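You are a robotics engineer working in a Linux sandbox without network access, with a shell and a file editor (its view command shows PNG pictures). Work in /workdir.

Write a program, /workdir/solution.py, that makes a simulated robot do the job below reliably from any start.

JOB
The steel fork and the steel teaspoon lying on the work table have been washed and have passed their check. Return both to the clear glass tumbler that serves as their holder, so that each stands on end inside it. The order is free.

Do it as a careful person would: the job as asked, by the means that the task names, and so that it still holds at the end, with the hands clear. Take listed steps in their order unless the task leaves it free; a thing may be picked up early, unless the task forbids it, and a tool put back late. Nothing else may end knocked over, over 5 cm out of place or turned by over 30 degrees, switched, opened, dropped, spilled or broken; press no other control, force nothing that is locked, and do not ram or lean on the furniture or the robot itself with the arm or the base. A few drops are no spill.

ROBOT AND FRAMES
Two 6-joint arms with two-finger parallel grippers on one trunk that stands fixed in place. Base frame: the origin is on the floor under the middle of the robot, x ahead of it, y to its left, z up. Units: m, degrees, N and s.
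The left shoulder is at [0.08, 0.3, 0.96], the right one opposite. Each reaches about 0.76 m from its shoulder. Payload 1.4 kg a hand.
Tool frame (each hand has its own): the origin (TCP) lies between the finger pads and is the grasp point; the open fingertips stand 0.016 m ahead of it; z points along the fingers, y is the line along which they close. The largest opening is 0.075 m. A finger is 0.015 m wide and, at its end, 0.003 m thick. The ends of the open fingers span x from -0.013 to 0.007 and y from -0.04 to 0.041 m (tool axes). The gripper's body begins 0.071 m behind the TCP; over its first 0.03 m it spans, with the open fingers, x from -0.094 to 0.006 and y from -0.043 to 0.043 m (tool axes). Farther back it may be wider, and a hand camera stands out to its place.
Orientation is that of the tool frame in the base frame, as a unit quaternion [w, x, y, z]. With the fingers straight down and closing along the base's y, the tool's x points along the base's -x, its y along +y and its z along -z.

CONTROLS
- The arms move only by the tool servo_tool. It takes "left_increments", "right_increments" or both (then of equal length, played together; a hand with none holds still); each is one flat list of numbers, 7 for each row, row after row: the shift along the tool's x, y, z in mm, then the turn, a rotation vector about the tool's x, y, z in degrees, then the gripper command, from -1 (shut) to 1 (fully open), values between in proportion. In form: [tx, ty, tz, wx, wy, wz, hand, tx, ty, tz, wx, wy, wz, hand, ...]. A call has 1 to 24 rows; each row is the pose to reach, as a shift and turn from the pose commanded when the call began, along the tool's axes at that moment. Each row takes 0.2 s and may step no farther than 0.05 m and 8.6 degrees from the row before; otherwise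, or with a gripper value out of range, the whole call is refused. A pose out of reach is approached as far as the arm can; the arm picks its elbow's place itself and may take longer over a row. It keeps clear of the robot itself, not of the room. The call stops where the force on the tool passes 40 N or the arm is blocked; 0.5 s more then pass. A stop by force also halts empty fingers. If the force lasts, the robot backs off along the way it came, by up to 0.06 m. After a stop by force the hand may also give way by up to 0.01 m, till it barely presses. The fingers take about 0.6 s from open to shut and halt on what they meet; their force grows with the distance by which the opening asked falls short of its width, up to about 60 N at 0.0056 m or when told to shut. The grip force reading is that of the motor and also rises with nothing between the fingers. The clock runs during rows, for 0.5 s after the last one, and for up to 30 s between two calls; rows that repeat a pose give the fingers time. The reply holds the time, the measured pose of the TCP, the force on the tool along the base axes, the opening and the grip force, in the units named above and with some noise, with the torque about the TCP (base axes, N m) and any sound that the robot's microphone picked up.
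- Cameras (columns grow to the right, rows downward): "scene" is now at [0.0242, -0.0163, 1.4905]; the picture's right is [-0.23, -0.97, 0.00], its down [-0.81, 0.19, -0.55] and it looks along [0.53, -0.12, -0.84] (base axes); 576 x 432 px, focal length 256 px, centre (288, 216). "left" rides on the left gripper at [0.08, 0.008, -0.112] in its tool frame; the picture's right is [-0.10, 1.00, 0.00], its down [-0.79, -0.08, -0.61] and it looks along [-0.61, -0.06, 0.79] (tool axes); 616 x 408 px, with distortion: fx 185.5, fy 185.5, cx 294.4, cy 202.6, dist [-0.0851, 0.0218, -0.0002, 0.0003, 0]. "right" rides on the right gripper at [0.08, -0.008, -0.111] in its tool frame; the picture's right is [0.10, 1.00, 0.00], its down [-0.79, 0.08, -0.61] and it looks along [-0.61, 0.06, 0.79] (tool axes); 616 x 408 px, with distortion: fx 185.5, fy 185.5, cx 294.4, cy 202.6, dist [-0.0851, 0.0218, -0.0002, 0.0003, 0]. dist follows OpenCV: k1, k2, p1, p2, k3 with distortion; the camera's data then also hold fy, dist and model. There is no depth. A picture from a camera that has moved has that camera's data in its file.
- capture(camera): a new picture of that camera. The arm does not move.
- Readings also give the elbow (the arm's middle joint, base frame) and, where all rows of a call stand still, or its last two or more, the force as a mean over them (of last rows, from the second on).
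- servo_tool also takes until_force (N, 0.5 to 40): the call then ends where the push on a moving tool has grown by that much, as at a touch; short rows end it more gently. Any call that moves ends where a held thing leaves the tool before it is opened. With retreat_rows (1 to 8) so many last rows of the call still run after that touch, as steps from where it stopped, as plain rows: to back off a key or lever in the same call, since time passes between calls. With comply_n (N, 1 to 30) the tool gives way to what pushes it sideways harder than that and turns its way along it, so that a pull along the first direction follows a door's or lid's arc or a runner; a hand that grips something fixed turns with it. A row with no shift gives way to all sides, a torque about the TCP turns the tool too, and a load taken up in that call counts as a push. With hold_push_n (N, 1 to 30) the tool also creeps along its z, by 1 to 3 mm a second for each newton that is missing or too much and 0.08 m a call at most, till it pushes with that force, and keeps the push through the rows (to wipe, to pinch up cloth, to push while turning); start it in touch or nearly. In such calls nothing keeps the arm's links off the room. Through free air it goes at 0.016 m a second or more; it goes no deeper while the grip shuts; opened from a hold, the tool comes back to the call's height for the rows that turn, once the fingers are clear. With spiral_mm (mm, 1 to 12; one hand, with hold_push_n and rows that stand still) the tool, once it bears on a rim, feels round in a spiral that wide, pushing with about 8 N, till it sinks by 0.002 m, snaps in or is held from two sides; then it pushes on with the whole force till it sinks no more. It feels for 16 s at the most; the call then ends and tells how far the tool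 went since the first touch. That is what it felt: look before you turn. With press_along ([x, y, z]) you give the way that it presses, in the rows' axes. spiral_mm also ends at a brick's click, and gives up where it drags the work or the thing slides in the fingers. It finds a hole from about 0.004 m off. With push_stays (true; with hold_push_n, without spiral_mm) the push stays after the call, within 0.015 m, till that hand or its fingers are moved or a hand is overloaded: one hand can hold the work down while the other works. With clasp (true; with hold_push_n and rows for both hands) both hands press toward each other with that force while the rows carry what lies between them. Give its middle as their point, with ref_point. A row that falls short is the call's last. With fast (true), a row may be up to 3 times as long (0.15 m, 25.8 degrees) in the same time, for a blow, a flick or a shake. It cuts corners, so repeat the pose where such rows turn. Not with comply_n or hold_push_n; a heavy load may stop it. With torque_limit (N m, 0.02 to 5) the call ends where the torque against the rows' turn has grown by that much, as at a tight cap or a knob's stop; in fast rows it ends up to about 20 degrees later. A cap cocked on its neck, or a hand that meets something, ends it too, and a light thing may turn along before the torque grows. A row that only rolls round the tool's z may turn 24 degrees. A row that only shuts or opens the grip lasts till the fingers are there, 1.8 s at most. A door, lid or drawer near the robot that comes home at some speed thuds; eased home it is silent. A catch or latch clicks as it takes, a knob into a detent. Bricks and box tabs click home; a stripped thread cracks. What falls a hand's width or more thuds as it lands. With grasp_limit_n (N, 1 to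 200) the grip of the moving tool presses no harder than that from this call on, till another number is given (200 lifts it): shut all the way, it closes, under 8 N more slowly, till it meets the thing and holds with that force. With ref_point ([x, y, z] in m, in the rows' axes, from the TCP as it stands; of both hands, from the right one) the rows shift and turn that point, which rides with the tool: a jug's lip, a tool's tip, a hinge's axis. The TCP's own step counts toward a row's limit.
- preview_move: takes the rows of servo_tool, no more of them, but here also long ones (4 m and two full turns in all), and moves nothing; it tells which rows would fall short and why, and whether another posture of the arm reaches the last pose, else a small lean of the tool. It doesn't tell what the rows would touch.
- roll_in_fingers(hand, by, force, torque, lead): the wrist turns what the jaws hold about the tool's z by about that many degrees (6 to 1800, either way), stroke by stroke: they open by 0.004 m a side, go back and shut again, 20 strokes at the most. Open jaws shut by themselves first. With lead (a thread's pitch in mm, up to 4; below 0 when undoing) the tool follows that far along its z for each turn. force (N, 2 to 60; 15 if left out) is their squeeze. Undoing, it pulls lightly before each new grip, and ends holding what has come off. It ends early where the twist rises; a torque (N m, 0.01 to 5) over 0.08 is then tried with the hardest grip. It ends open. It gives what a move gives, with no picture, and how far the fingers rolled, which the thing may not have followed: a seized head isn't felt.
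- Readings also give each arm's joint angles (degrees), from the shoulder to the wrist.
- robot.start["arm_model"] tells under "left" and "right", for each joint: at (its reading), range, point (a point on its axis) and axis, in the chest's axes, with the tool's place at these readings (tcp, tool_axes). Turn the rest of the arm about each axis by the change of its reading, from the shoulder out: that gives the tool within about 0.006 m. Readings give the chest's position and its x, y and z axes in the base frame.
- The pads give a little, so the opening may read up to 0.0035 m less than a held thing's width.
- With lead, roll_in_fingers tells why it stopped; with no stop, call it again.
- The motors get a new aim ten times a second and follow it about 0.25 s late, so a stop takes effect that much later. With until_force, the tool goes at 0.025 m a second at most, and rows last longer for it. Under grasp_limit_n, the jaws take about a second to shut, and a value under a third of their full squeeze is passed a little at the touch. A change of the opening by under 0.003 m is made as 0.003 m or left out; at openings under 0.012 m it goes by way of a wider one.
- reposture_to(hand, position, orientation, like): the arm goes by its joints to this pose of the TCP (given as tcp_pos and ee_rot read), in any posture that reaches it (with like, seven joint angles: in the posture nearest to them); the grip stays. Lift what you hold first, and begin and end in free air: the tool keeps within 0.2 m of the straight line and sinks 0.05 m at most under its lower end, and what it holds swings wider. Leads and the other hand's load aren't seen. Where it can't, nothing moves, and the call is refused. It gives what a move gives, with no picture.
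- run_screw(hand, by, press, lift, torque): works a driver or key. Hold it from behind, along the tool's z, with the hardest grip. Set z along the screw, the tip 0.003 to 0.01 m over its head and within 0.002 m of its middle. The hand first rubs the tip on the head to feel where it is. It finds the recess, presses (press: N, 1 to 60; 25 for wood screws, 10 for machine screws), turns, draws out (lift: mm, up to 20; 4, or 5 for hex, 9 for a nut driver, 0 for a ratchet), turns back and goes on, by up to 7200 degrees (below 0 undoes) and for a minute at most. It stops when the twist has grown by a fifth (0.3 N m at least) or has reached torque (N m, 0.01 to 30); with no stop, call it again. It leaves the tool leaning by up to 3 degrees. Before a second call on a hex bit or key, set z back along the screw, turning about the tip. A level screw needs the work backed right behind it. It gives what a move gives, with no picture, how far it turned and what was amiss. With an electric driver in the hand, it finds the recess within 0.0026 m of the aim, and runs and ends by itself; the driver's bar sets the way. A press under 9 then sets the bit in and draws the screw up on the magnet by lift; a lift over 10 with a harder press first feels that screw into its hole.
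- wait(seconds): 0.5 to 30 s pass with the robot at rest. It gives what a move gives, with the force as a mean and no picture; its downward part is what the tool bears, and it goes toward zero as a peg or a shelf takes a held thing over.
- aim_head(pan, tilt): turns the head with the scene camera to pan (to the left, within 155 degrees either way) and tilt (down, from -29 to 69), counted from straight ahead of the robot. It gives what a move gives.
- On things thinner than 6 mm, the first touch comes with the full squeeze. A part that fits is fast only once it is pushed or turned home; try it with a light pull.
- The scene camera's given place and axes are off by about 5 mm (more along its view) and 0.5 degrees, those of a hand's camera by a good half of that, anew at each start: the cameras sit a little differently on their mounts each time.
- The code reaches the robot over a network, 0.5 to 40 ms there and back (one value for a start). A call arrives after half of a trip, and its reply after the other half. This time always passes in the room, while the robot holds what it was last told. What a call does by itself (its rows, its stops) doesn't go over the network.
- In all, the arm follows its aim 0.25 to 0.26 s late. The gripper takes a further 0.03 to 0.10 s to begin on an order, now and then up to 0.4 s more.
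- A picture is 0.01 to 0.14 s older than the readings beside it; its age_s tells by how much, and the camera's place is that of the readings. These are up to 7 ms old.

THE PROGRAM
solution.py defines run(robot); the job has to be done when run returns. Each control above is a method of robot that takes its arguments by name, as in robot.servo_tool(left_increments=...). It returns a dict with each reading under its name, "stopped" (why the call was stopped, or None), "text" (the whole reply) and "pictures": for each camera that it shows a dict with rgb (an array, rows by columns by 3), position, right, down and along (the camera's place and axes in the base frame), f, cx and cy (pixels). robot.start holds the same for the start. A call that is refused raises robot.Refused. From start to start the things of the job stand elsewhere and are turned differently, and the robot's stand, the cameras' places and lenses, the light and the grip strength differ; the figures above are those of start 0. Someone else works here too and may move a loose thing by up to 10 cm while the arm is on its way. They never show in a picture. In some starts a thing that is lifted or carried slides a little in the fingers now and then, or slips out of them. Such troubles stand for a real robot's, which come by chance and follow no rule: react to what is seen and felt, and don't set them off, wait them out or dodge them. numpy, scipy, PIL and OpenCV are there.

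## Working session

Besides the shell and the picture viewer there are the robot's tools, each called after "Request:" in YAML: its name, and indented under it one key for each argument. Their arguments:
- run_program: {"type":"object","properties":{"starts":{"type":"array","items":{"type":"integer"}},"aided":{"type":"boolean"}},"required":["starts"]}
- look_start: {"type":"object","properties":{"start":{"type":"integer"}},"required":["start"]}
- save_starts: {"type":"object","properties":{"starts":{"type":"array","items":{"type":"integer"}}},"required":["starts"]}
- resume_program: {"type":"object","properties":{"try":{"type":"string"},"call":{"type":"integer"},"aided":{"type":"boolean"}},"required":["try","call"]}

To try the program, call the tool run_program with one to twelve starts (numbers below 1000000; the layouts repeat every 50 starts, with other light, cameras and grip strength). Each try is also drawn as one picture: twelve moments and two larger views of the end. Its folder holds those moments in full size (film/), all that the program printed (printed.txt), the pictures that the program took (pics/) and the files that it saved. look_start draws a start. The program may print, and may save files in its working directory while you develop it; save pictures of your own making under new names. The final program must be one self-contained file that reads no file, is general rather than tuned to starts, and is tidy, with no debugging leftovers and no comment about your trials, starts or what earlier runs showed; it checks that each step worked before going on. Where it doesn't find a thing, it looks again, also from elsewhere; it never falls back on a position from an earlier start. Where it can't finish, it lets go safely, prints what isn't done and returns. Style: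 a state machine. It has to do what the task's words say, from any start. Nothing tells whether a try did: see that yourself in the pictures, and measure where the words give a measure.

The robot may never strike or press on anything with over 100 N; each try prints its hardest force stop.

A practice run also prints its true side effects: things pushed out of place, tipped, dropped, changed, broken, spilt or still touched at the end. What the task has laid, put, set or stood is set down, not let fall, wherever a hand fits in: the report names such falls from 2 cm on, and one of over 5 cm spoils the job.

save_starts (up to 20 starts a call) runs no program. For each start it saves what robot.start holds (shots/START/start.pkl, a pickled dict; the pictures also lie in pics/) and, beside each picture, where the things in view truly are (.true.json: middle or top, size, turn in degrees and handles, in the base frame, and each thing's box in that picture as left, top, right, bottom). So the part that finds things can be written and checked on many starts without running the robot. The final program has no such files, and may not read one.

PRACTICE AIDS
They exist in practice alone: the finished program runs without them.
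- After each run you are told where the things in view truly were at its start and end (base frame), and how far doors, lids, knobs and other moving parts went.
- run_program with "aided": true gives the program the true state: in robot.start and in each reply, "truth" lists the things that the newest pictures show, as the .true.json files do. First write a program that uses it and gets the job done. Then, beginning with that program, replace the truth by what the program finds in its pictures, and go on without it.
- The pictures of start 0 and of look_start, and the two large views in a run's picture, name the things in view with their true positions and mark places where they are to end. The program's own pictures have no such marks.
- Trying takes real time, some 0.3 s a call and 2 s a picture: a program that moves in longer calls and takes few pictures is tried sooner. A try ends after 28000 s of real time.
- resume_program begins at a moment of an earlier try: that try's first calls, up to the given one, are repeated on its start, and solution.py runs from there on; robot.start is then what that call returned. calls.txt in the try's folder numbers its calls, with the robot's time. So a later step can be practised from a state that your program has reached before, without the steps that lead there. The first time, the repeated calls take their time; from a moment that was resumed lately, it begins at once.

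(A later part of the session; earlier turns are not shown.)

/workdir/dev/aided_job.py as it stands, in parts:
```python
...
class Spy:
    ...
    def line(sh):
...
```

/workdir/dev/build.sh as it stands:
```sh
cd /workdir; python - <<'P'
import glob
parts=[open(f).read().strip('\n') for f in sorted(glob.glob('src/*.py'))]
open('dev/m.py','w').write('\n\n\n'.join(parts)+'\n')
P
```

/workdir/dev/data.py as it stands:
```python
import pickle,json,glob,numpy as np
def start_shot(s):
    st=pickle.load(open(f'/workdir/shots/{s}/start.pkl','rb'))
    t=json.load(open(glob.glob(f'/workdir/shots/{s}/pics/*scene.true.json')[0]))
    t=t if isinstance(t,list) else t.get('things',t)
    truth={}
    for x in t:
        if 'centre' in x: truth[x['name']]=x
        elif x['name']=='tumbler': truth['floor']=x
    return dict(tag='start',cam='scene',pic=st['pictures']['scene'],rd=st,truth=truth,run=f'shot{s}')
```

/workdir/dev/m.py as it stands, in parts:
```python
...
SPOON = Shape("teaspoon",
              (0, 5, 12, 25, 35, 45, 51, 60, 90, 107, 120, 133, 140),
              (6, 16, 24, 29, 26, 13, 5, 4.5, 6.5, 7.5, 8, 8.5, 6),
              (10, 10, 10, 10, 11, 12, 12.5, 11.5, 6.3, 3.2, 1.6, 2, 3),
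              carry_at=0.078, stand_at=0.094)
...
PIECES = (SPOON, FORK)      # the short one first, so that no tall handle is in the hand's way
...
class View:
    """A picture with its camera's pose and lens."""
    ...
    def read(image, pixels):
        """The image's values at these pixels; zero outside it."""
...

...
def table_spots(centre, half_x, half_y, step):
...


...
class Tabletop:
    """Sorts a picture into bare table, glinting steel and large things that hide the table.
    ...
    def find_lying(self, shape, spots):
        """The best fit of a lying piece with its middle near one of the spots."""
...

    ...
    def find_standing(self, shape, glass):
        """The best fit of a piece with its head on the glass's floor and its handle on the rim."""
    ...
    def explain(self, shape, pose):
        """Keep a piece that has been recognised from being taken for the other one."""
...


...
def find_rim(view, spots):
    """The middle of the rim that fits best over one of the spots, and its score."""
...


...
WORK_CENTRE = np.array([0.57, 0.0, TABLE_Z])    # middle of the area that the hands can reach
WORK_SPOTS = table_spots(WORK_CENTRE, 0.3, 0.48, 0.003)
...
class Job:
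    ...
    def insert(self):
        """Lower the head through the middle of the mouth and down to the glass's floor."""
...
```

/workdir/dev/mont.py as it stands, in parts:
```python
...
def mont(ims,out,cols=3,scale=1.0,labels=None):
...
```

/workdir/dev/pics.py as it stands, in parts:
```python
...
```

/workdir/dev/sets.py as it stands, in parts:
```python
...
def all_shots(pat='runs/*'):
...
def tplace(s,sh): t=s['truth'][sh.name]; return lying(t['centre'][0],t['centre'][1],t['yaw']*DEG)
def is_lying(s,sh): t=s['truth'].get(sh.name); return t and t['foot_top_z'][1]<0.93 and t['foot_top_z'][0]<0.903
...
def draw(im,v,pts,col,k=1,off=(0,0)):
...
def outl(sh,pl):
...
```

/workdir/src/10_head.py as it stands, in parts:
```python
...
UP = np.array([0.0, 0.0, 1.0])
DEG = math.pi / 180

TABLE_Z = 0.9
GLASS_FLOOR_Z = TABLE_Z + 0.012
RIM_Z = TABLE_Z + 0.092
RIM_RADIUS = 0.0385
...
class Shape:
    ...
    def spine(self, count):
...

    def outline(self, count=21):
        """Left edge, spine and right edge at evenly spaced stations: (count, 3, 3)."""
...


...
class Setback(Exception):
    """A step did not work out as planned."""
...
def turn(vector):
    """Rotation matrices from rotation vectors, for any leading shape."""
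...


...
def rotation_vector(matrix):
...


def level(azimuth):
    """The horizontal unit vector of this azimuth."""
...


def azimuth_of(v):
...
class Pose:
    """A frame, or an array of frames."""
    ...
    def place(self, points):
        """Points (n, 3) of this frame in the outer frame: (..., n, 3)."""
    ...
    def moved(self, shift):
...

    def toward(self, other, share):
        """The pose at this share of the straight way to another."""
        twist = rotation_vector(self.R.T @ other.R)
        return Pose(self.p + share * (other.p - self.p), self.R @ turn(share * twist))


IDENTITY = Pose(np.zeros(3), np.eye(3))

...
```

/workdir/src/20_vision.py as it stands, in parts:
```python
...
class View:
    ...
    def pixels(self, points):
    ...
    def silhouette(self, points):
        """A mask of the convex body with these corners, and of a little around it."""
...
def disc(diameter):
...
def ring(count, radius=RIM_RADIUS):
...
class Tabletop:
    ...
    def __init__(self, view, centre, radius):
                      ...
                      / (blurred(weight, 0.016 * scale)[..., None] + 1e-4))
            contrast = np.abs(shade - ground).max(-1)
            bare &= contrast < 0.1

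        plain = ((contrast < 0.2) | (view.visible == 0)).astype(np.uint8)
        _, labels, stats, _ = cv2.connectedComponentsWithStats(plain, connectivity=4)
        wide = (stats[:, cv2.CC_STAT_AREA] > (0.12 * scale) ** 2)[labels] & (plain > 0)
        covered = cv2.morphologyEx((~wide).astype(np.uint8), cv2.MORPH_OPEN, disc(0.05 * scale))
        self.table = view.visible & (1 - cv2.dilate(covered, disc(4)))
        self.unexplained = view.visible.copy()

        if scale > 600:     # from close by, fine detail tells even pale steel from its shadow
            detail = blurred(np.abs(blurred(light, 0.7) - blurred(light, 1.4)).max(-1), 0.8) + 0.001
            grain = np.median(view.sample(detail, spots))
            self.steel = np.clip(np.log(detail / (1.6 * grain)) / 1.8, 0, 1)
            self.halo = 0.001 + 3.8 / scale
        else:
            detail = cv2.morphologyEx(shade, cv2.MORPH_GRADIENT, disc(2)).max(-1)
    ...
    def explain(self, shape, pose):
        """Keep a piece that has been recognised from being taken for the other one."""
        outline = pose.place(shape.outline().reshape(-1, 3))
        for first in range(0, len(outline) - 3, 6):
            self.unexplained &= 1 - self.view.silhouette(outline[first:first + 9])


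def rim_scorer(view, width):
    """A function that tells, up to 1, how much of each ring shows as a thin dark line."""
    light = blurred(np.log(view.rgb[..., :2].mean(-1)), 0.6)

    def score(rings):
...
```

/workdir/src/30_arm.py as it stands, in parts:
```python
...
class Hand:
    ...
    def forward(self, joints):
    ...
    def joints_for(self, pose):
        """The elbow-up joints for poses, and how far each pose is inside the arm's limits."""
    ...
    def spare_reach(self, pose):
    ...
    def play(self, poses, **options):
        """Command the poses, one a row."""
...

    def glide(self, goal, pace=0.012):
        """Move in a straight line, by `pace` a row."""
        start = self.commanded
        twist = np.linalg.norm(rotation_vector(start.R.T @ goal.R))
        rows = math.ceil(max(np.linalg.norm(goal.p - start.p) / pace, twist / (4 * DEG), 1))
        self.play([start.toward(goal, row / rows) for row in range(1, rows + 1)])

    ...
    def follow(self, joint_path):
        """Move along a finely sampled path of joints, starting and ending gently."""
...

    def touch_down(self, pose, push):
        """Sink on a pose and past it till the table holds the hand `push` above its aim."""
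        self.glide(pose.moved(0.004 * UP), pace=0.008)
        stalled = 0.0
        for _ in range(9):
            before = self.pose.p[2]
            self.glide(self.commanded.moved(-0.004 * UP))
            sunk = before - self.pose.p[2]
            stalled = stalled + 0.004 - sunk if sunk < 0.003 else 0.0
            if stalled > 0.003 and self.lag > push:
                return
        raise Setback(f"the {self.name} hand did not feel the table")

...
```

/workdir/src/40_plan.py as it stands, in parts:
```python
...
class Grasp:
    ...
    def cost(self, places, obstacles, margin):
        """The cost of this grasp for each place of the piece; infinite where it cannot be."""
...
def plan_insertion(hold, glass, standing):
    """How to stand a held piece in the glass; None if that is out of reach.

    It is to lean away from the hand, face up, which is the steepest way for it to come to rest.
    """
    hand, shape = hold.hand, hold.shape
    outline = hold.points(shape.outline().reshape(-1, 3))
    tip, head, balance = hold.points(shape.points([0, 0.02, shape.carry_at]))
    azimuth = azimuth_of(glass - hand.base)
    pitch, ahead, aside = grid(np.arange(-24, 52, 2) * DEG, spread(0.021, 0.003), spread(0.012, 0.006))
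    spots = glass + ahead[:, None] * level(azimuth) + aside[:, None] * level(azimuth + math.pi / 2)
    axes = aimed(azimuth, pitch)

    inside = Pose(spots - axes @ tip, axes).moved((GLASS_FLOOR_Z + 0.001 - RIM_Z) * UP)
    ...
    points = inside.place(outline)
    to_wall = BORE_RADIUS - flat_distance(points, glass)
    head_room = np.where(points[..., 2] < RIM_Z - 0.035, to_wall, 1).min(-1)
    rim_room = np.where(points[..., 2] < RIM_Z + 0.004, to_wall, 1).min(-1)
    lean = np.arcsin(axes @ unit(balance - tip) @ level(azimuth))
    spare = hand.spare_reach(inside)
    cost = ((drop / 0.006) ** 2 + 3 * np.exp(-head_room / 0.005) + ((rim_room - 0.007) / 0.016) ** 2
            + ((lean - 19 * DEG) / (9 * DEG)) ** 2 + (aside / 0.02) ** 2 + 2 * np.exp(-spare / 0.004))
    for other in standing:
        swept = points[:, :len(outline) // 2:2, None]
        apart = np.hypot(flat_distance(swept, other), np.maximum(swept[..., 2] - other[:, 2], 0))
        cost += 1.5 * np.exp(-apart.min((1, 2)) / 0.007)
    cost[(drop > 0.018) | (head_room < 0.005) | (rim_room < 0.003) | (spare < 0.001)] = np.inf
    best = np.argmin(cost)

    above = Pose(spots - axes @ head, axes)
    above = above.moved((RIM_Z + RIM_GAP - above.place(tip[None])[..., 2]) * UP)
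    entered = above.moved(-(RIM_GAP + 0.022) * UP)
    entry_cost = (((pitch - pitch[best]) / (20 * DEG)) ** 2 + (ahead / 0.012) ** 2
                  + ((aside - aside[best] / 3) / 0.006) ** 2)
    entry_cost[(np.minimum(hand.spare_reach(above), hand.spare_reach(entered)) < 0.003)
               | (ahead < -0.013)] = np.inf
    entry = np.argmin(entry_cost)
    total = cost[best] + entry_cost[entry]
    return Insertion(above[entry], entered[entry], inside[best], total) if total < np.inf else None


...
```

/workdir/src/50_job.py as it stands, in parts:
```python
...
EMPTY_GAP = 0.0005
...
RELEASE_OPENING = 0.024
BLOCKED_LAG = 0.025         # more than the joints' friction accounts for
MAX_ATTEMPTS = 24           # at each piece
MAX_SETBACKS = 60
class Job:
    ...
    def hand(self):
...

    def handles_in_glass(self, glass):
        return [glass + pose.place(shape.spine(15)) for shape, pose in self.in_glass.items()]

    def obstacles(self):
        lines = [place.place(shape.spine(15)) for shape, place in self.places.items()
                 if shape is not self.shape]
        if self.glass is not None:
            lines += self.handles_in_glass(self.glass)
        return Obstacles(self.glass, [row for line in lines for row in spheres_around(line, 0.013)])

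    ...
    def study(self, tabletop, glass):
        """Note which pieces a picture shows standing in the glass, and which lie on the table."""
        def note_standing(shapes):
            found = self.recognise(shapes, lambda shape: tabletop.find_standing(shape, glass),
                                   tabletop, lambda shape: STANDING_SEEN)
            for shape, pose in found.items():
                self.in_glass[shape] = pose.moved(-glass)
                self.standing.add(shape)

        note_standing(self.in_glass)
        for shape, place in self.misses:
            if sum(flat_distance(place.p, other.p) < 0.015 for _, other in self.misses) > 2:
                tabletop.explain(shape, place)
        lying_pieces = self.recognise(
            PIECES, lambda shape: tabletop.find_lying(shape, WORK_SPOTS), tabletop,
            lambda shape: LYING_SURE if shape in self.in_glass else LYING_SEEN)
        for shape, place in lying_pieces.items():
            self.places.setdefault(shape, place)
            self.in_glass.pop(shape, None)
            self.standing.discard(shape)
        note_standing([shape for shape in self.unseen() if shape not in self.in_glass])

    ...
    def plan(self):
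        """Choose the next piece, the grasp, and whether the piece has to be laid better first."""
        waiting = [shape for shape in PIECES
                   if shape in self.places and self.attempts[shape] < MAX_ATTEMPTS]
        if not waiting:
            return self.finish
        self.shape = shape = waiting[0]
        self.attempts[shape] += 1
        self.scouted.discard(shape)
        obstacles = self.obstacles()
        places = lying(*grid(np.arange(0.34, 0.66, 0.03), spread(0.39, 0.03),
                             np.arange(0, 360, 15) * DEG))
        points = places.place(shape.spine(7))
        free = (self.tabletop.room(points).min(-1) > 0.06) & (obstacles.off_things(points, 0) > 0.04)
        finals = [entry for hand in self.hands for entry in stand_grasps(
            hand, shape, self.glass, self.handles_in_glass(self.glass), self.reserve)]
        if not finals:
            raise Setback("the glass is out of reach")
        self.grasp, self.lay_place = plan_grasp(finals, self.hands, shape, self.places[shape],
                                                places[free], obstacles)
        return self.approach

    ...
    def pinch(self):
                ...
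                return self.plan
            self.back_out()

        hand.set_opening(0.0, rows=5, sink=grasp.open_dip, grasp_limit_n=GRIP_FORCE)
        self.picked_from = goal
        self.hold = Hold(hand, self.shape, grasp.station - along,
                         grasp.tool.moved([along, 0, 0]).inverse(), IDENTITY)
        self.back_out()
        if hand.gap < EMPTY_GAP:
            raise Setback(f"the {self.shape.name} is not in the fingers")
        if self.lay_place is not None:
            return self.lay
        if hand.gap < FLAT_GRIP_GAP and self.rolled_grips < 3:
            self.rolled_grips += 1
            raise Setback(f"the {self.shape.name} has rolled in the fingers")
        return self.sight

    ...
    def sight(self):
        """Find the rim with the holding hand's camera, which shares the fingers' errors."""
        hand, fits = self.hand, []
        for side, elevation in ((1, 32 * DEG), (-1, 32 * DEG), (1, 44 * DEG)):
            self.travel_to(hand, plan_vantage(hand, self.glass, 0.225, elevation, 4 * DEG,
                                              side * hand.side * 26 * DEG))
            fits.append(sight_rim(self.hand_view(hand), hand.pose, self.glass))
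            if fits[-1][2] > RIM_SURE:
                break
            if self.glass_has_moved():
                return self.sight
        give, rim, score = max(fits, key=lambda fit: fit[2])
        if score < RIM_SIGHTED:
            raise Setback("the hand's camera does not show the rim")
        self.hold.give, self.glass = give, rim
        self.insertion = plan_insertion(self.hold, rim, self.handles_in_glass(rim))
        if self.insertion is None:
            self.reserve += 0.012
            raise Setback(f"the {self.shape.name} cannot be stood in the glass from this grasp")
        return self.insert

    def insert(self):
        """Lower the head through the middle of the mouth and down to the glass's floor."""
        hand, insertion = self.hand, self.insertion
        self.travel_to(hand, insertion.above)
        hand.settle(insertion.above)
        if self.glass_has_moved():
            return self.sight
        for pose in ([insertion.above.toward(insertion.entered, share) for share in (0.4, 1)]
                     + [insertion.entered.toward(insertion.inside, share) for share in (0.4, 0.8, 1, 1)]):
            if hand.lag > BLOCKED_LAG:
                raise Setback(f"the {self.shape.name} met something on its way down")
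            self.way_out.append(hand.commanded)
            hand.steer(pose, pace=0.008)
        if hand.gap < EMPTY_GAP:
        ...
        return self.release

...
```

Request:
resume_program:
  try: "runs/015_start55"
  call: 52
  aided: true

```text
start 55: the program ran to its end; ended at 88 s after 10 calls; force stops 0; side effects: none; picture: runs/017_start55/film.png
truly, at the start (base frame, m): fork middle [0.444, 0.033, 0.911], turned -49.0 degrees; tumbler top [0.589, -0.059, 0.912], turned -88.0 degrees; teaspoon middle [0.471, -0.188, 0.907], turned -170.0 degrees; utensil drawer middle [0.506, -0.55, 0.768], slid to 0.0 (shut 0.0, open 0.34); cutlery drawer middle [0.506, 0.027, 0.768], slid to 0.0 (shut 0.0, open 0.34)
truly, at the end (base frame, m): fork middle [0.607, -0.03, 0.997], turned -142.0 degrees; tumbler top [0.589, -0.059, 0.912], turned -88.0 degrees; teaspoon middle [0.609, -0.054, 0.97], turned -123.0 degrees; tumbler middle [0.589, -0.059, 0.946], turned -88.0 degrees; cutlery drawer middle [0.506, 0.027, 0.768], slid to 0.0 (shut 0.0, open 0.34); red checked tea towel middle [0.79, 0.206, 0.901], its own corners [[0.552, 0.274, 0.901], [0.554, 0.269, 0.903], [1.011, 0.29, 0.903], [1.013, 0.292, 0.901]], 54% lying open; wire clamp lever middle [0.741, -0.413, 0.982], turned to -0.0 degrees (shut 0.0, open 155.0); wooden jar lid middle [0.75, -0.45, 1.021], turned to -0.0 degrees (shut 0.0, open 125.0)
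truly, parts that move: utensil drawer slides from 0 (shut) to 340 (open) mm: 0 at the start, 0 to 0 on the way, 0 at the end; cutlery drawer slides from 0 (shut) to 340 (open) mm: 0 at the start, 0 to 0 on the way, 0 at the end; wire clamp lever turns from 0 (shut) to 155 (open) degrees: -0 at the start, -0 to -0 on the way, -0 at the end; wire clamp bow slides from 0 (shut) to 9 (open) mm: 1.5 at the start, 1.5 to 1.5 on the way, 1.5 at the end; wooden jar lid turns from 0 (shut) to 125 (open) degrees: -0 at the start, -0 to -0 on the way, -0 at the end
[('fork', [0.602, -0.047, 1.03], -134.0, 79, [0.932, 1.129]), ('teaspoon', [0.613, -0.047, 0.975], -142.0, 66, [0.907, 1.042])]
[('fork', [0.602, -0.047, 1.03], -135.0, 79, [0.932, 1.128]), ('teaspoon', [0.612, -0.048, 0.974], -142.0, 65, [0.907, 1.042])]
[('fork', [0.607, -0.03, 0.997], -142.0, 70, [0.905, 1.09]), ('teaspoon', [0.609, -0.054, 0.97], -123.0, 63, [0.904, 1.036])]
[('fork', [0.607, -0.03, 0.997], -142.0, 70, [0.905, 1.09]), ('teaspoon', [0.609, -0.054, 0.97], -123.0, 63, [0.904, 1.036])]
```

```bash
cd /workdir && ls runs/017_start55/pics; python - <<'E'
import cv2,glob,sys
sys.path.insert(0,'dev'); from mont import mont
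fs=sorted(glob.glob('runs/017_start55/pics/*left.png')); fs=fs[-3:]
ims=[cv2.imread(f)[0:200,260:460] for f in fs]; mont(ims,'dev/v.png',3,2.8,fs)
E
```

```text
068_left.json
068_left.png
069_right.json
069_right.png
072_left.json
072_left.png
073_right.json
073_right.png
077_left.json
077_left.png
```

View /workdir/dev/v.png

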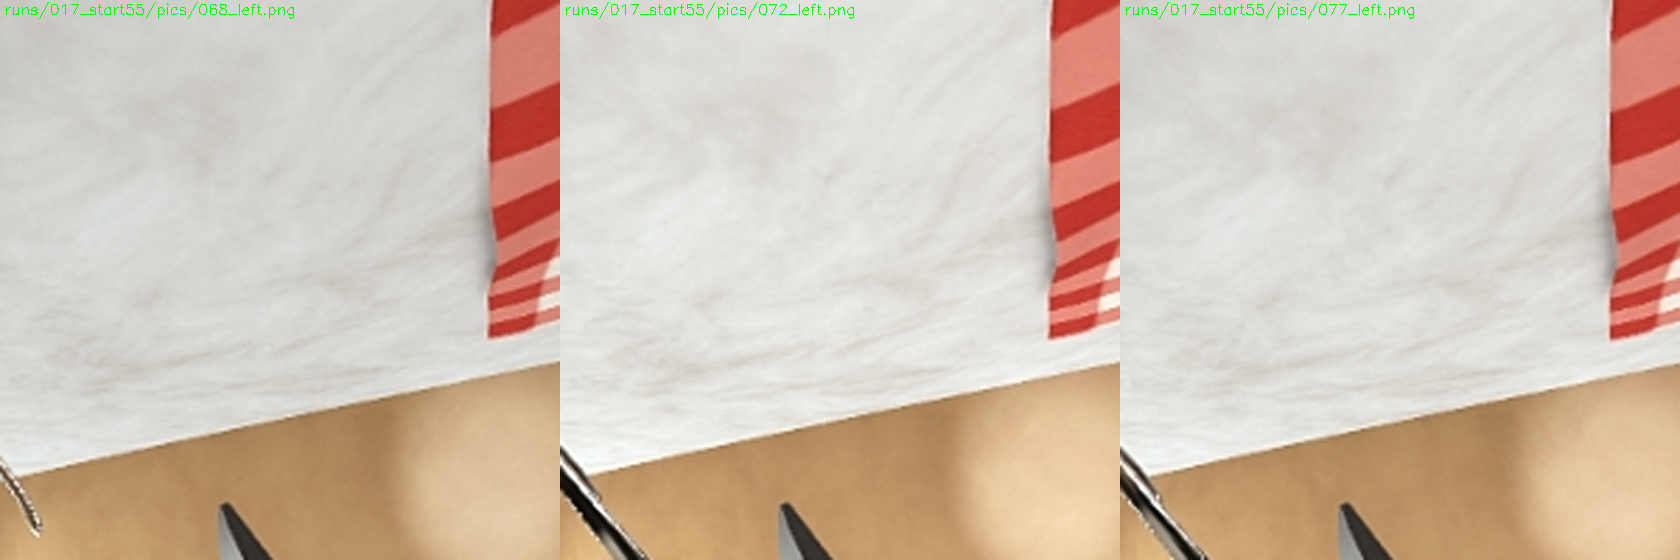

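```bash
cd /workdir && python - <<'E'
import cv2,glob,sys
sys.path.insert(0,'dev'); from mont import mont
fs=sorted(glob.glob('runs/017_start55/pics/*left.png'))[:2]
ims=[cv2.imread(f)[0:200,110:290] for f in fs]; mont(ims,'dev/v.png',3,3.6,fs)
E
```

```text
(no output)
```

View /workdir/dev/v.png

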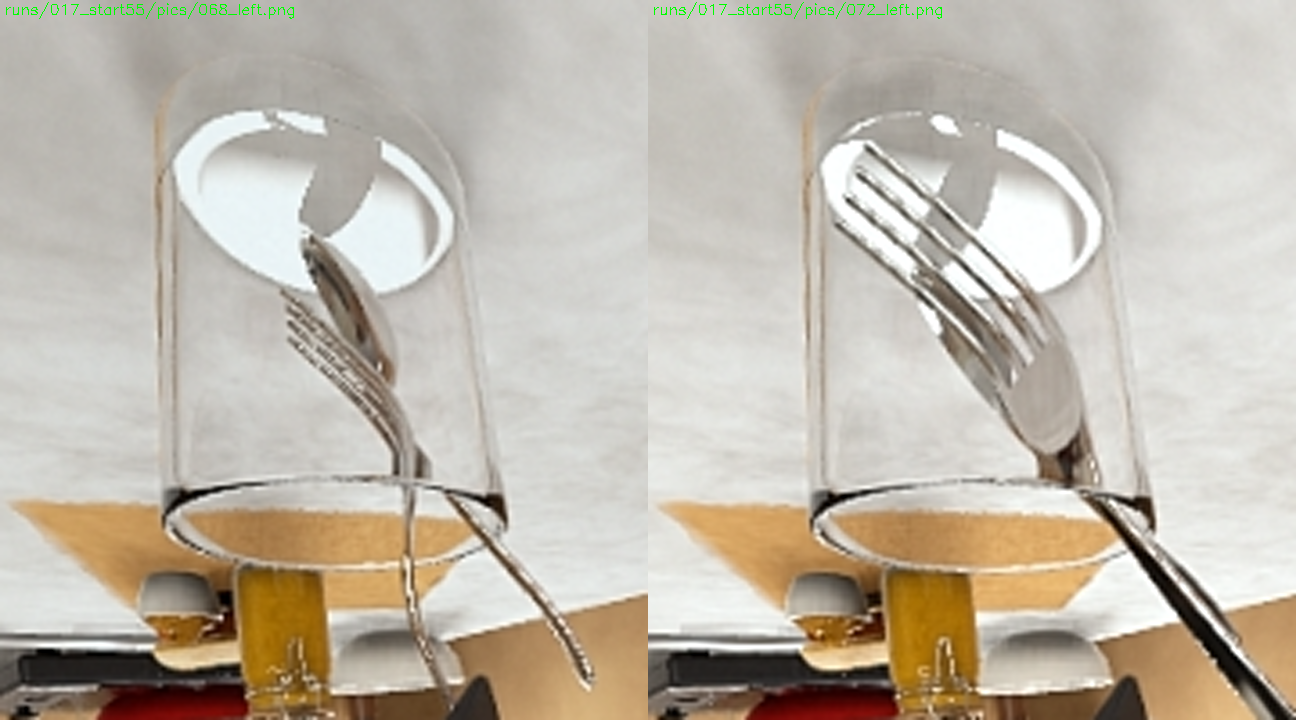

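```bash
cd /workdir && python - <<'E'
s=open('src/10_head.py').read()
i=s.index('    def toward('); j=s.index('IDENTITY = ')
s=s[:i]+'''    def toward(self, other, share):
        """The poses at these shares of the straight way to another."""
        share, twist = np.asarray(share)[..., None], rotation_vector(self.R.T @ other.R)
        return Pose(self.p + share * (other.p - self.p), self.R @ turn(share * twist))


'''+s[j:]
open('src/10_head.py','w').write(s)

s=open('src/30_arm.py').read()
i=s.index('    def glide('); j=s.index('    def touch_down(')
s=s[:i]+'''    def follow(self, joint_path, pace=0.03):
        """Move along a finely sampled path of joints by `pace` a row, gently at both ends.

        Turns count as lengths too: a nearly stretched arm swings if its elbow is hurried.
        """
        path = self.forward(joint_path)
        twists = rotation_vector(np.swapaxes(path.R[:-1], 1, 2) @ path.R[1:])
        lengths = np.maximum.reduce([np.linalg.norm(np.diff(path.p, axis=0), axis=1),
                                     0.28 * np.linalg.norm(twists, axis=1),
                                     0.4 * np.abs(np.diff(joint_path[:, 2]))])
        way = np.r_[0, np.cumsum(lengths + 1e-9)]
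        speeds = np.ones(math.ceil(way[-1] / pace + 0.6))
        speeds[[0, -1]] = 0.5
        marks = np.cumsum(speeds) / speeds.sum() * way[-1]
        joints = np.stack([np.interp(marks, way, column) for column in joint_path.T], -1)
        self.play([self.forward(row) for row in joints])

    def glide(self, goal, pace=0.012):
        """Move in a straight line."""
        self.follow(self.joints_for(self.commanded.toward(goal, np.linspace(0, 1, 40)))[0], pace)

    def steer(self, goal, pace=0.012):
        """Glide to a pose, aiming off by as much as the soft joints now miss their aim."""
        miss = np.clip(self.commanded.p - self.pose.p, -0.025, 0.025)
        aims = [goal.moved(miss * share) for share in (1, [0.5, 0.5, 1], [0, 0, 1], 0.5)]
        self.glide(next((aim for aim in aims if self.spare_reach(aim) > 0.001), goal), pace)

    def settle(self, goal):
        """Bring the reading close to a pose."""
        for _ in range(3):
            self.steer(goal)
            if np.linalg.norm(goal.p - self.pose.p) < 0.004:
                break

'''+s[j:]
open('src/30_arm.py','w').write(s)

s=open('src/40_plan.py').read()
i=s.index('    for other in standing:'); j=s.index('    cost[(drop > 0.018)')
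s=s[:i]+'''    for other in standing:      # go down where the other piece is lowest
        cost += (((spots - glass) @ level(azimuth_of(-other.R[:, 0])) + 0.022) / 0.011) ** 2
'''+s[j:]
s=s.replace('''    entry_cost = (((pitch - pitch[best]) / (20 * DEG)) ** 2 + (ahead / 0.012) ** 2
                  + ((aside - aside[best] / 3) / 0.006) ** 2)
    entry_cost[(np.minimum(hand.spare_reach(above), hand.spare_reach(entered)) < 0.003)
               | (ahead < -0.013)] = np.inf
''','''    spare = np.minimum(hand.spare_reach(above), hand.spare_reach(entered))
    entry_cost = (((pitch - pitch[best]) / (20 * DEG)) ** 2 + (ahead / 0.012) ** 2
                  + (aside / 0.006) ** 2 + 2 * np.exp(-spare / 0.004))
    entry_cost[(spare < 0.003) | (ahead < -0.013)] = np.inf
''')
s=s.replace('''    It is to lean away from the hand, face up, which is the steepest way for it to come to rest.
''','''    It is to lean away from the hand, face up, which is the steepest way for it to come to rest.
    `standing` holds the poses of the pieces that are already there.
''')
open('src/40_plan.py','w').write(s)

s=open('src/50_job.py').read()
s=s.replace('''    def handles_in_glass(self, glass):
        return [glass + pose.place(shape.spine(15)) for shape, pose in self.in_glass.items()]

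''','')
s=s.replace("            lines += self.handles_in_glass(self.glass)\n","""            lines += [self.glass + pose.place(shape.spine(15))
                      for shape, pose in self.in_glass.items()]
""")
s=s.replace("self.handles_in_glass(self.glass), self.reserve","self.in_glass.values(), self.reserve").replace("self.handles_in_glass(rim)","self.in_glass.values()")
i=s.index("        for pose in ([insertion.above.toward"); j=s.index("        if hand.gap < EMPTY_GAP:\n            raise Setback(f\"the {self.shape.name} is no longer")
s=s[:i]+'''        for pose in [*insertion.above.toward(insertion.entered, [0.4, 1]),
                     *insertion.entered.toward(insertion.inside, [0.4, 0.75, 1, 1])]:
            self.way_out.append(hand.commanded)
            hand.steer(pose, pace=0.008)
            if hand.lag > BLOCKED_LAG:
                break
        if hand.lag > BLOCKED_LAG / 2:
            hand.glide(hand.commanded.moved((hand.lag - BLOCKED_LAG / 3) * UP))
        if hand.pose.p[2] - insertion.inside.p[2] > DEEP_ENOUGH:
            raise Setback(f"the {self.shape.name} met something on its way down")
'''+s[j:]
s=s.replace("BLOCKED_LAG = 0.025         # more than the joints' friction accounts for\n","BLOCKED_LAG = 0.024         # more than the joints' friction accounts for\nDEEP_ENOUGH = 0.028         # from this height a head that rests on the other piece slides home\n")
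open('src/50_job.py','w').write(s)
E
sh dev/build.sh; grep -h -E "^(release|insert)|true-model" runs/015*/trace.txt | grep -o "lag.*" | cut -c1-8 | tr '\n' ' '
```

```text
lag 3 co lag 2 lag 7  lag -11  lag 1 lag 7  lag -7 c lag -3 lag 2  lag -13  lag -4 lag -3 c lag -2 lag 3  lag -6 c lag -10 lag -21  lag -3 c lag -25 lag 10  lag 2 co lag 1 lag 1  lag -2 c lag 1 lag 11  lag 3 co lag 5 lag 14  lag -1 c lag -10 lag 4  lag -5 c lag 3 lag 5  lag -5 c lag 1 lag 13  
```

```bash
cd /workdir/dev && cat > t23.py <<'E'
from sets import *
import time
A=[s for s in all_shots(sys.argv[1]) if s['tag']=='survey' and s['cam']=='scene' and 'fork' in s['truth']]; ims=[];lb=[]; real=[];ph=[]
for s in A[::int(sys.argv[2])]:
    v=View(s['pic']); g,sc=find_rim(v,table_spots(s['truth']['floor']['top'],0.03,0.03,0.003)); T=Tabletop(v,WORK_CENTRE,0.15); out=s['id']; im=cv2.resize(s['pic']['rgb'][...,::-1],None,fx=2,fy=2)
    for sh in PIECES[::-1]:
        if is_lying(s,sh): 
            p,sc=T.find_lying(sh,table_spots(tplace(s,sh).p,0.03,0.03,0.003)); out+=f" {sh.name[0]} lies {sc:.2f}"; real.append(sc)
        else: p,sc=T.find_standing(sh,g); out+=f" {sh.name[0]} stands {sc:.2f}"
        T.explain(sh,p)
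    for sh in PIECES:
        p,sc=T.find_lying(sh,WORK_SPOTS); out+=f" | {sh.name[0]} phantom {sc:.2f} {p.p[:2].round(2)}"; draw(im,v,outl(sh,p),(0,160,0) if sh is SPOON else (255,0,0),2); ph.append((sc,sh.name))
    print(out,flush=True); ims.append((ph[-2][0],im[200:660,250:900],s['id']))
print('real min',np.sort(real)[:6].round(2),'phantom max',[(round(a,2),b[0]) for a,b in sorted(ph)[::-1][:10]])
ims.sort(key=lambda x:-x[0]); mont([x[1] for x in ims[:6]],'v.png',3,0.9,[x[2] for x in ims])
E
python t23.py 'runs/01[45]*' 2
```

```text
014s50:0 f lies 0.82 t lies 0.80 | t phantom 0.40 [ 0.66 -0.23] | f phantom 0.27 [ 0.64 -0.22]
014s50:10 f lies 0.82 t stands 0.34 | t phantom 0.35 [ 0.68 -0.15] | f phantom 0.30 [ 0.7  -0.25]
014s50:16 f lies 0.77 t stands 0.35 | t phantom 0.36 [ 0.68 -0.15] | f phantom 0.31 [ 0.7  -0.25]
014s50:26 f stands 0.10 t stands 0.22 | t phantom 0.34 [ 0.69 -0.17] | f phantom 0.18 [ 0.34 -0.08]
014s57:6 f lies 0.75 t stands 0.45 | t phantom 0.53 [ 0.83 -0.04] | f phantom 0.38 [0.43 0.09]
014s57:16 f stands 0.54 t stands 0.08 | t phantom 0.51 [0.43 0.05] | f phantom 0.40 [0.43 0.09]
015s53:3 f lies 0.73 t lies 0.76 | t phantom 0.35 [ 0.73 -0.2 ] | f phantom 0.23 [ 0.74 -0.12]
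015s53:11 f lies 0.75 t stands 0.57 | t phantom 0.40 [ 0.76 -0.12] | f phantom 0.28 [ 0.76 -0.13]
015s55:0 f lies 0.72 t lies 0.89 | t phantom 0.28 [ 0.63 -0.11] | f phantom 0.26 [0.88 0.38]
015s55:10 f lies 0.72 t stands 0.59 | t phantom 0.32 [ 0.63 -0.11] | f phantom 0.26 [0.88 0.38]
015s55:15 f lies 0.73 t stands 0.59 | t phantom 0.32 [ 0.63 -0.11] | f phantom 0.26 [0.88 0.38]
015s58:0 f lies 0.77 t lies 0.83 | t phantom 0.35 [0.84 0.02] | f phantom 0.28 [0.83 0.02]
015s58:8 f lies 0.78 t stands 0.54 | t phantom 0.37 [0.84 0.02] | f phantom 0.31 [0.84 0.02]
015s70:0 f lies 0.61 t lies 0.83 | t phantom 0.44 [0.38 0.04] | f phantom 0.33 [0.38 0.06]
015s70:5 f lies 0.62 t lies 0.76 | t phantom 0.43 [0.38 0.17] | f phantom 0.34 [ 0.38 -0.01]
015s70:13 f lies 0.82 t stands 0.48 | t phantom 0.46 [ 0.72 -0.  ] | f phantom 0.36 [ 0.7 -0. ]
015s78:0 f lies 0.76 t lies 0.70 | t phantom 0.32 [ 0.39 -0.02] | f phantom 0.18 [ 0.39 -0.02]
015s78:8 f lies 0.76 t stands 0.62 | t phantom 0.33 [ 0.39 -0.02] | f phantom 0.17 [0.38 0.02]
015s86:0 f lies 0.74 t lies 0.82 | t phantom 0.37 [ 0.38 -0.43] | f phantom 0.24 [0.84 0.03]
015s86:15 f lies 0.74 t stands 0.52 | t phantom 0.38 [0.86 0.03] | f phantom 0.32 [0.84 0.03]
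real min [0.61 0.62 0.7  0.72 0.72 0.73] phantom max [(np.float32(0.53), 't'), (np.float32(0.51), 't'), (np.float32(0.46), 't'), (np.float32(0.44), 't'), (np.float32(0.43), 't'), (np.float32(0.4), 'f'), (np.float32(0.4), 't'), (np.float32(0.4), 't'), (np.float32(0.38), 'f'), (np.float32(0.38), 't')]
```

View /workdir/dev/v.png

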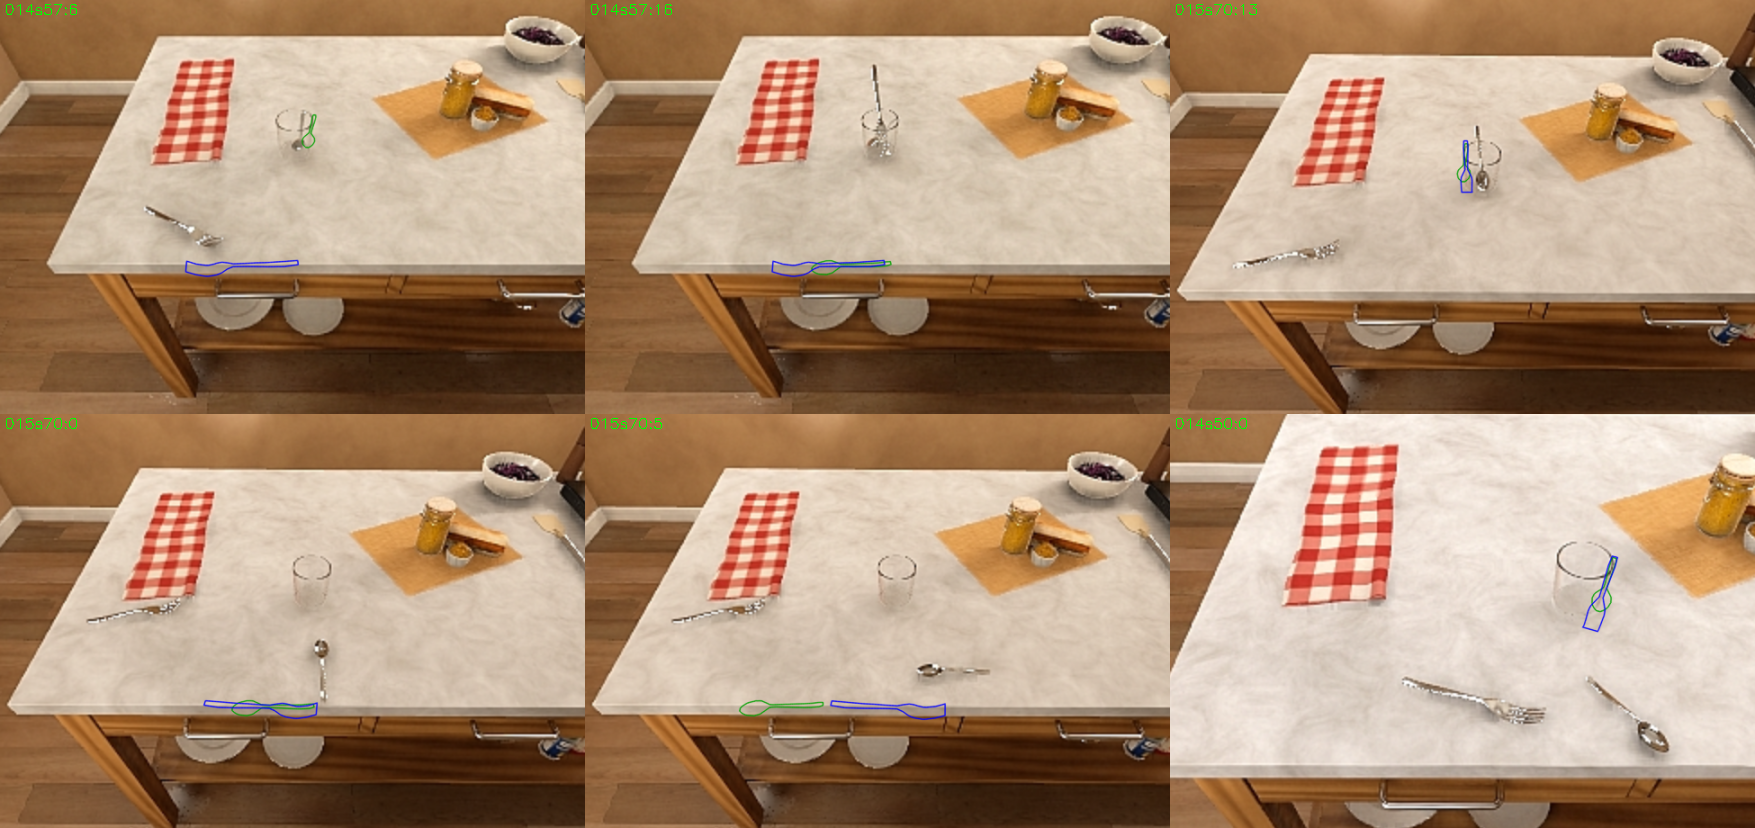

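```bash
cd /workdir && python - <<'E'
s=open('src/20_vision.py').read()
s=s.replace('''        self.table = view.visible & (1 - cv2.dilate(covered, disc(4)))
''','''        brim = view.pixels(centre) - view.pixels(centre - TABLE_THICKNESS * UP)
        covered |= cv2.warpAffine(covered, np.c_[np.eye(2), brim], covered.shape[::-1])
        self.table = view.visible & (1 - cv2.dilate(covered, disc(4)))
''')
s=s.replace('''            self.unexplained &= 1 - self.view.silhouette(outline[first:first + 9])
''','''            self.unexplained &= 1 - self.view.silhouette(outline[first:first + 9])

    def leave_out(self, glass):
        """Keep the glass from being taken for something that lies on the table."""
        rim = glass + ring(16)
        self.table &= 1 - self.view.silhouette(np.r_[rim, rim + (TABLE_Z - RIM_Z) * UP])
''')
open('src/20_vision.py','w').write(s)
s=open('src/10_head.py').read()
s=s.replace("TABLE_Z = 0.9\n","TABLE_Z = 0.9\nTABLE_THICKNESS = 0.03\n")
open('src/10_head.py','w').write(s)
s=open('src/50_job.py').read()
s=s.replace("        note_standing(self.in_glass)\n","        note_standing(self.in_glass)\n        tabletop.leave_out(glass)\n").replace("min(-1) > 0.06)","min(-1) > 0.045)")
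open('src/50_job.py','w').write(s)
s=open('dev/t23.py').read()
s=s.replace("    for sh in PIECES[::-1]:\n","    T.leave_out(g); out+=' raw '+' '.join('%.2f'%T.find_standing(sh,g)[1] for sh in PIECES)\n    for sh in PIECES[::-1]:\n")
open('dev/t23.py','w').write(s)
E
sh dev/build.sh; cd dev; python t23.py 'runs/01[45]*' 1
```

```text
014s50:0 raw -0.08 -0.07 f lies 0.82 t lies 0.83 | t phantom 0.16 [ 0.88 -0.28] | f phantom 0.05 [0.62 0.19]
014s50:5 raw -0.07 -0.06 f lies 0.82 t lies 0.66 | t phantom 0.16 [ 0.88 -0.28] | f phantom 0.04 [0.62 0.19]
014s50:10 raw 0.34 0.26 f lies 0.82 t stands 0.34 | t phantom 0.32 [ 0.72 -0.26] | f phantom 0.23 [ 0.71 -0.25]
014s50:13 raw 0.35 0.26 f lies 0.74 t stands 0.35 | t phantom 0.31 [ 0.72 -0.26] | f phantom 0.22 [ 0.71 -0.25]
014s50:16 raw 0.35 0.26 f lies 0.77 t stands 0.35 | t phantom 0.31 [ 0.71 -0.26] | f phantom 0.22 [ 0.71 -0.25]
014s50:21 raw 0.36 0.26 f lies 0.80 t stands 0.36 | t phantom 0.30 [ 0.72 -0.26] | f phantom 0.22 [ 0.71 -0.26]
014s50:26 raw 0.22 0.10 f stands 0.10 t stands 0.22 | t phantom 0.16 [ 0.88 -0.28] | f phantom 0.06 [ 0.81 -0.27]
014s57:0 raw -0.04 -0.14 f lies 0.76 t lies 0.79 | t phantom 0.19 [0.73 0.32] | f phantom 0.02 [0.72 0.31]
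014s57:6 raw 0.45 0.27 f lies 0.75 t stands 0.45 | t phantom 0.18 [0.73 0.32] | f phantom 0.04 [0.76 0.33]
014s57:11 raw 0.35 0.16 f lies 0.79 t stands 0.35 | t phantom 0.17 [0.72 0.32] | f phantom 0.03 [0.76 0.33]
014s57:16 raw 0.32 0.54 f stands 0.54 t stands 0.08 | t phantom 0.18 [0.72 0.31] | f phantom 0.04 [0.76 0.33]
015s53:0 raw -0.07 -0.13 f lies 0.73 t lies 0.72 | t phantom 0.33 [0.87 0.38] | f phantom 0.33 [0.88 0.38]
015s53:3 raw -0.08 -0.14 f lies 0.73 t lies 0.76 | t phantom 0.36 [0.87 0.38] | f phantom 0.35 [0.88 0.38]
015s53:8 raw 0.57 0.42 f lies 0.73 t stands 0.57 | t phantom 0.36 [0.87 0.38] | f phantom 0.34 [0.88 0.38]
015s53:11 raw 0.57 0.41 f lies 0.75 t stands 0.57 | t phantom 0.35 [0.87 0.38] | f phantom 0.34 [0.88 0.38]
015s53:16 raw 0.38 0.61 f stands 0.61 t stands 0.28 | t phantom 0.35 [0.87 0.38] | f phantom 0.34 [0.88 0.38]
015s55:0 raw -0.07 -0.11 f lies 0.72 t lies 0.89 | t phantom 0.34 [0.87 0.38] | f phantom 0.29 [0.88 0.38]
015s55:5 raw 0.55 0.43 f lies 0.71 t stands 0.55 | t phantom 0.35 [0.87 0.38] | f phantom 0.30 [0.88 0.38]
015s55:10 raw 0.59 0.50 f lies 0.72 t stands 0.59 | t phantom 0.34 [0.87 0.38] | f phantom 0.29 [0.88 0.38]
015s55:12 raw 0.58 0.50 f lies 0.70 t stands 0.58 | t phantom 0.35 [0.87 0.38] | f phantom 0.30 [0.88 0.38]
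015s55:15 raw 0.59 0.50 f lies 0.73 t stands 0.59 | t phantom 0.35 [0.87 0.38] | f phantom 0.30 [0.88 0.38]
015s55:20 raw 0.54 0.39 f stands 0.39 t stands 0.39 | t phantom 0.35 [0.87 0.38] | f phantom 0.30 [0.88 0.38]
015s58:0 raw -0.05 -0.14 f lies 0.77 t lies 0.83 | t phantom 0.34 [0.88 0.44] | f phantom 0.23 [0.88 0.44]
015s58:3 raw -0.06 -0.15 f lies 0.78 t lies 0.78 | t phantom 0.33 [0.88 0.44] | f phantom 0.24 [0.88 0.44]
015s58:8 raw 0.54 0.42 f lies 0.78 t stands 0.54 | t phantom 0.34 [0.88 0.44] | f phantom 0.24 [0.88 0.44]
015s58:13 raw 0.31 0.43 f stands 0.43 t stands 0.17 | t phantom 0.34 [0.88 0.44] | f phantom 0.24 [0.88 0.44]
015s70:0 raw 0.04 -0.07 f lies 0.61 t lies 0.85 | t phantom 0.27 [0.66 0.37] | f phantom 0.14 [0.66 0.37]
015s70:2 raw 0.03 -0.08 f lies 0.61 t lies 0.85 | t phantom 0.27 [0.66 0.37] | f phantom 0.13 [0.66 0.37]
015s70:5 raw 0.07 -0.05 f lies 0.62 t lies 0.76 | t phantom 0.27 [0.66 0.37] | f phantom 0.13 [0.66 0.37]
015s70:10 raw 0.49 0.44 f lies 0.61 t stands 0.49 | t phantom 0.26 [0.66 0.37] | f phantom 0.13 [0.66 0.37]
015s70:13 raw 0.48 0.43 f lies 0.82 t stands 0.48 | t phantom 0.19 [ 0.85 -0.15] | f phantom 0.02 [ 0.84 -0.16]
015s70:18 raw 0.38 0.51 f stands 0.51 t stands 0.25 | t phantom 0.20 [ 0.85 -0.15] | f phantom 0.06 [ 0.84 -0.16]
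015s78:0 raw -0.13 -0.20 f lies 0.76 t lies 0.58 | t phantom 0.19 [ 0.88 -0.37] | f phantom 0.10 [0.66 0.09]
015s78:3 raw -0.13 -0.21 f lies 0.76 t lies 0.56 | t phantom 0.20 [ 0.88 -0.37] | f phantom 0.11 [0.66 0.09]
015s78:8 raw 0.62 0.45 f lies 0.76 t stands 0.62 | t phantom 0.19 [ 0.87 -0.36] | f phantom 0.11 [0.66 0.09]
015s78:13 raw 0.36 0.40 f stands 0.40 t stands 0.19 | t phantom 0.19 [ 0.87 -0.36] | f phantom 0.11 [0.66 0.09]
015s86:0 raw -0.04 -0.12 f lies 0.74 t lies 0.82 | t phantom 0.14 [ 0.86 -0.21] | f phantom 0.03 [ 0.85 -0.22]
015s86:5 raw -0.06 -0.12 f lies 0.74 t lies 0.78 | t phantom 0.14 [ 0.86 -0.21] | f phantom 0.03 [ 0.85 -0.22]
015s86:15 raw 0.52 0.36 f lies 0.74 t stands 0.52 | t phantom 0.14 [ 0.86 -0.21] | f phantom 0.03 [ 0.85 -0.22]
015s86:20 raw 0.31 0.56 f stands 0.56 t stands 0.19 | t phantom 0.14 [ 0.86 -0.21] | f phantom 0.03 [ 0.85 -0.22]
real min [0.56 0.58 0.61 0.61 0.61 0.62] phantom max [(np.float32(0.36), 't'), (np.float32(0.36), 't'), (np.float32(0.35), 't'), (np.float32(0.35), 't'), (np.float32(0.35), 't'), (np.float32(0.35), 't'), (np.float32(0.35), 'f'), (np.float32(0.35), 't'), (np.float32(0.35), 't'), (np.float32(0.34), 't')]
```

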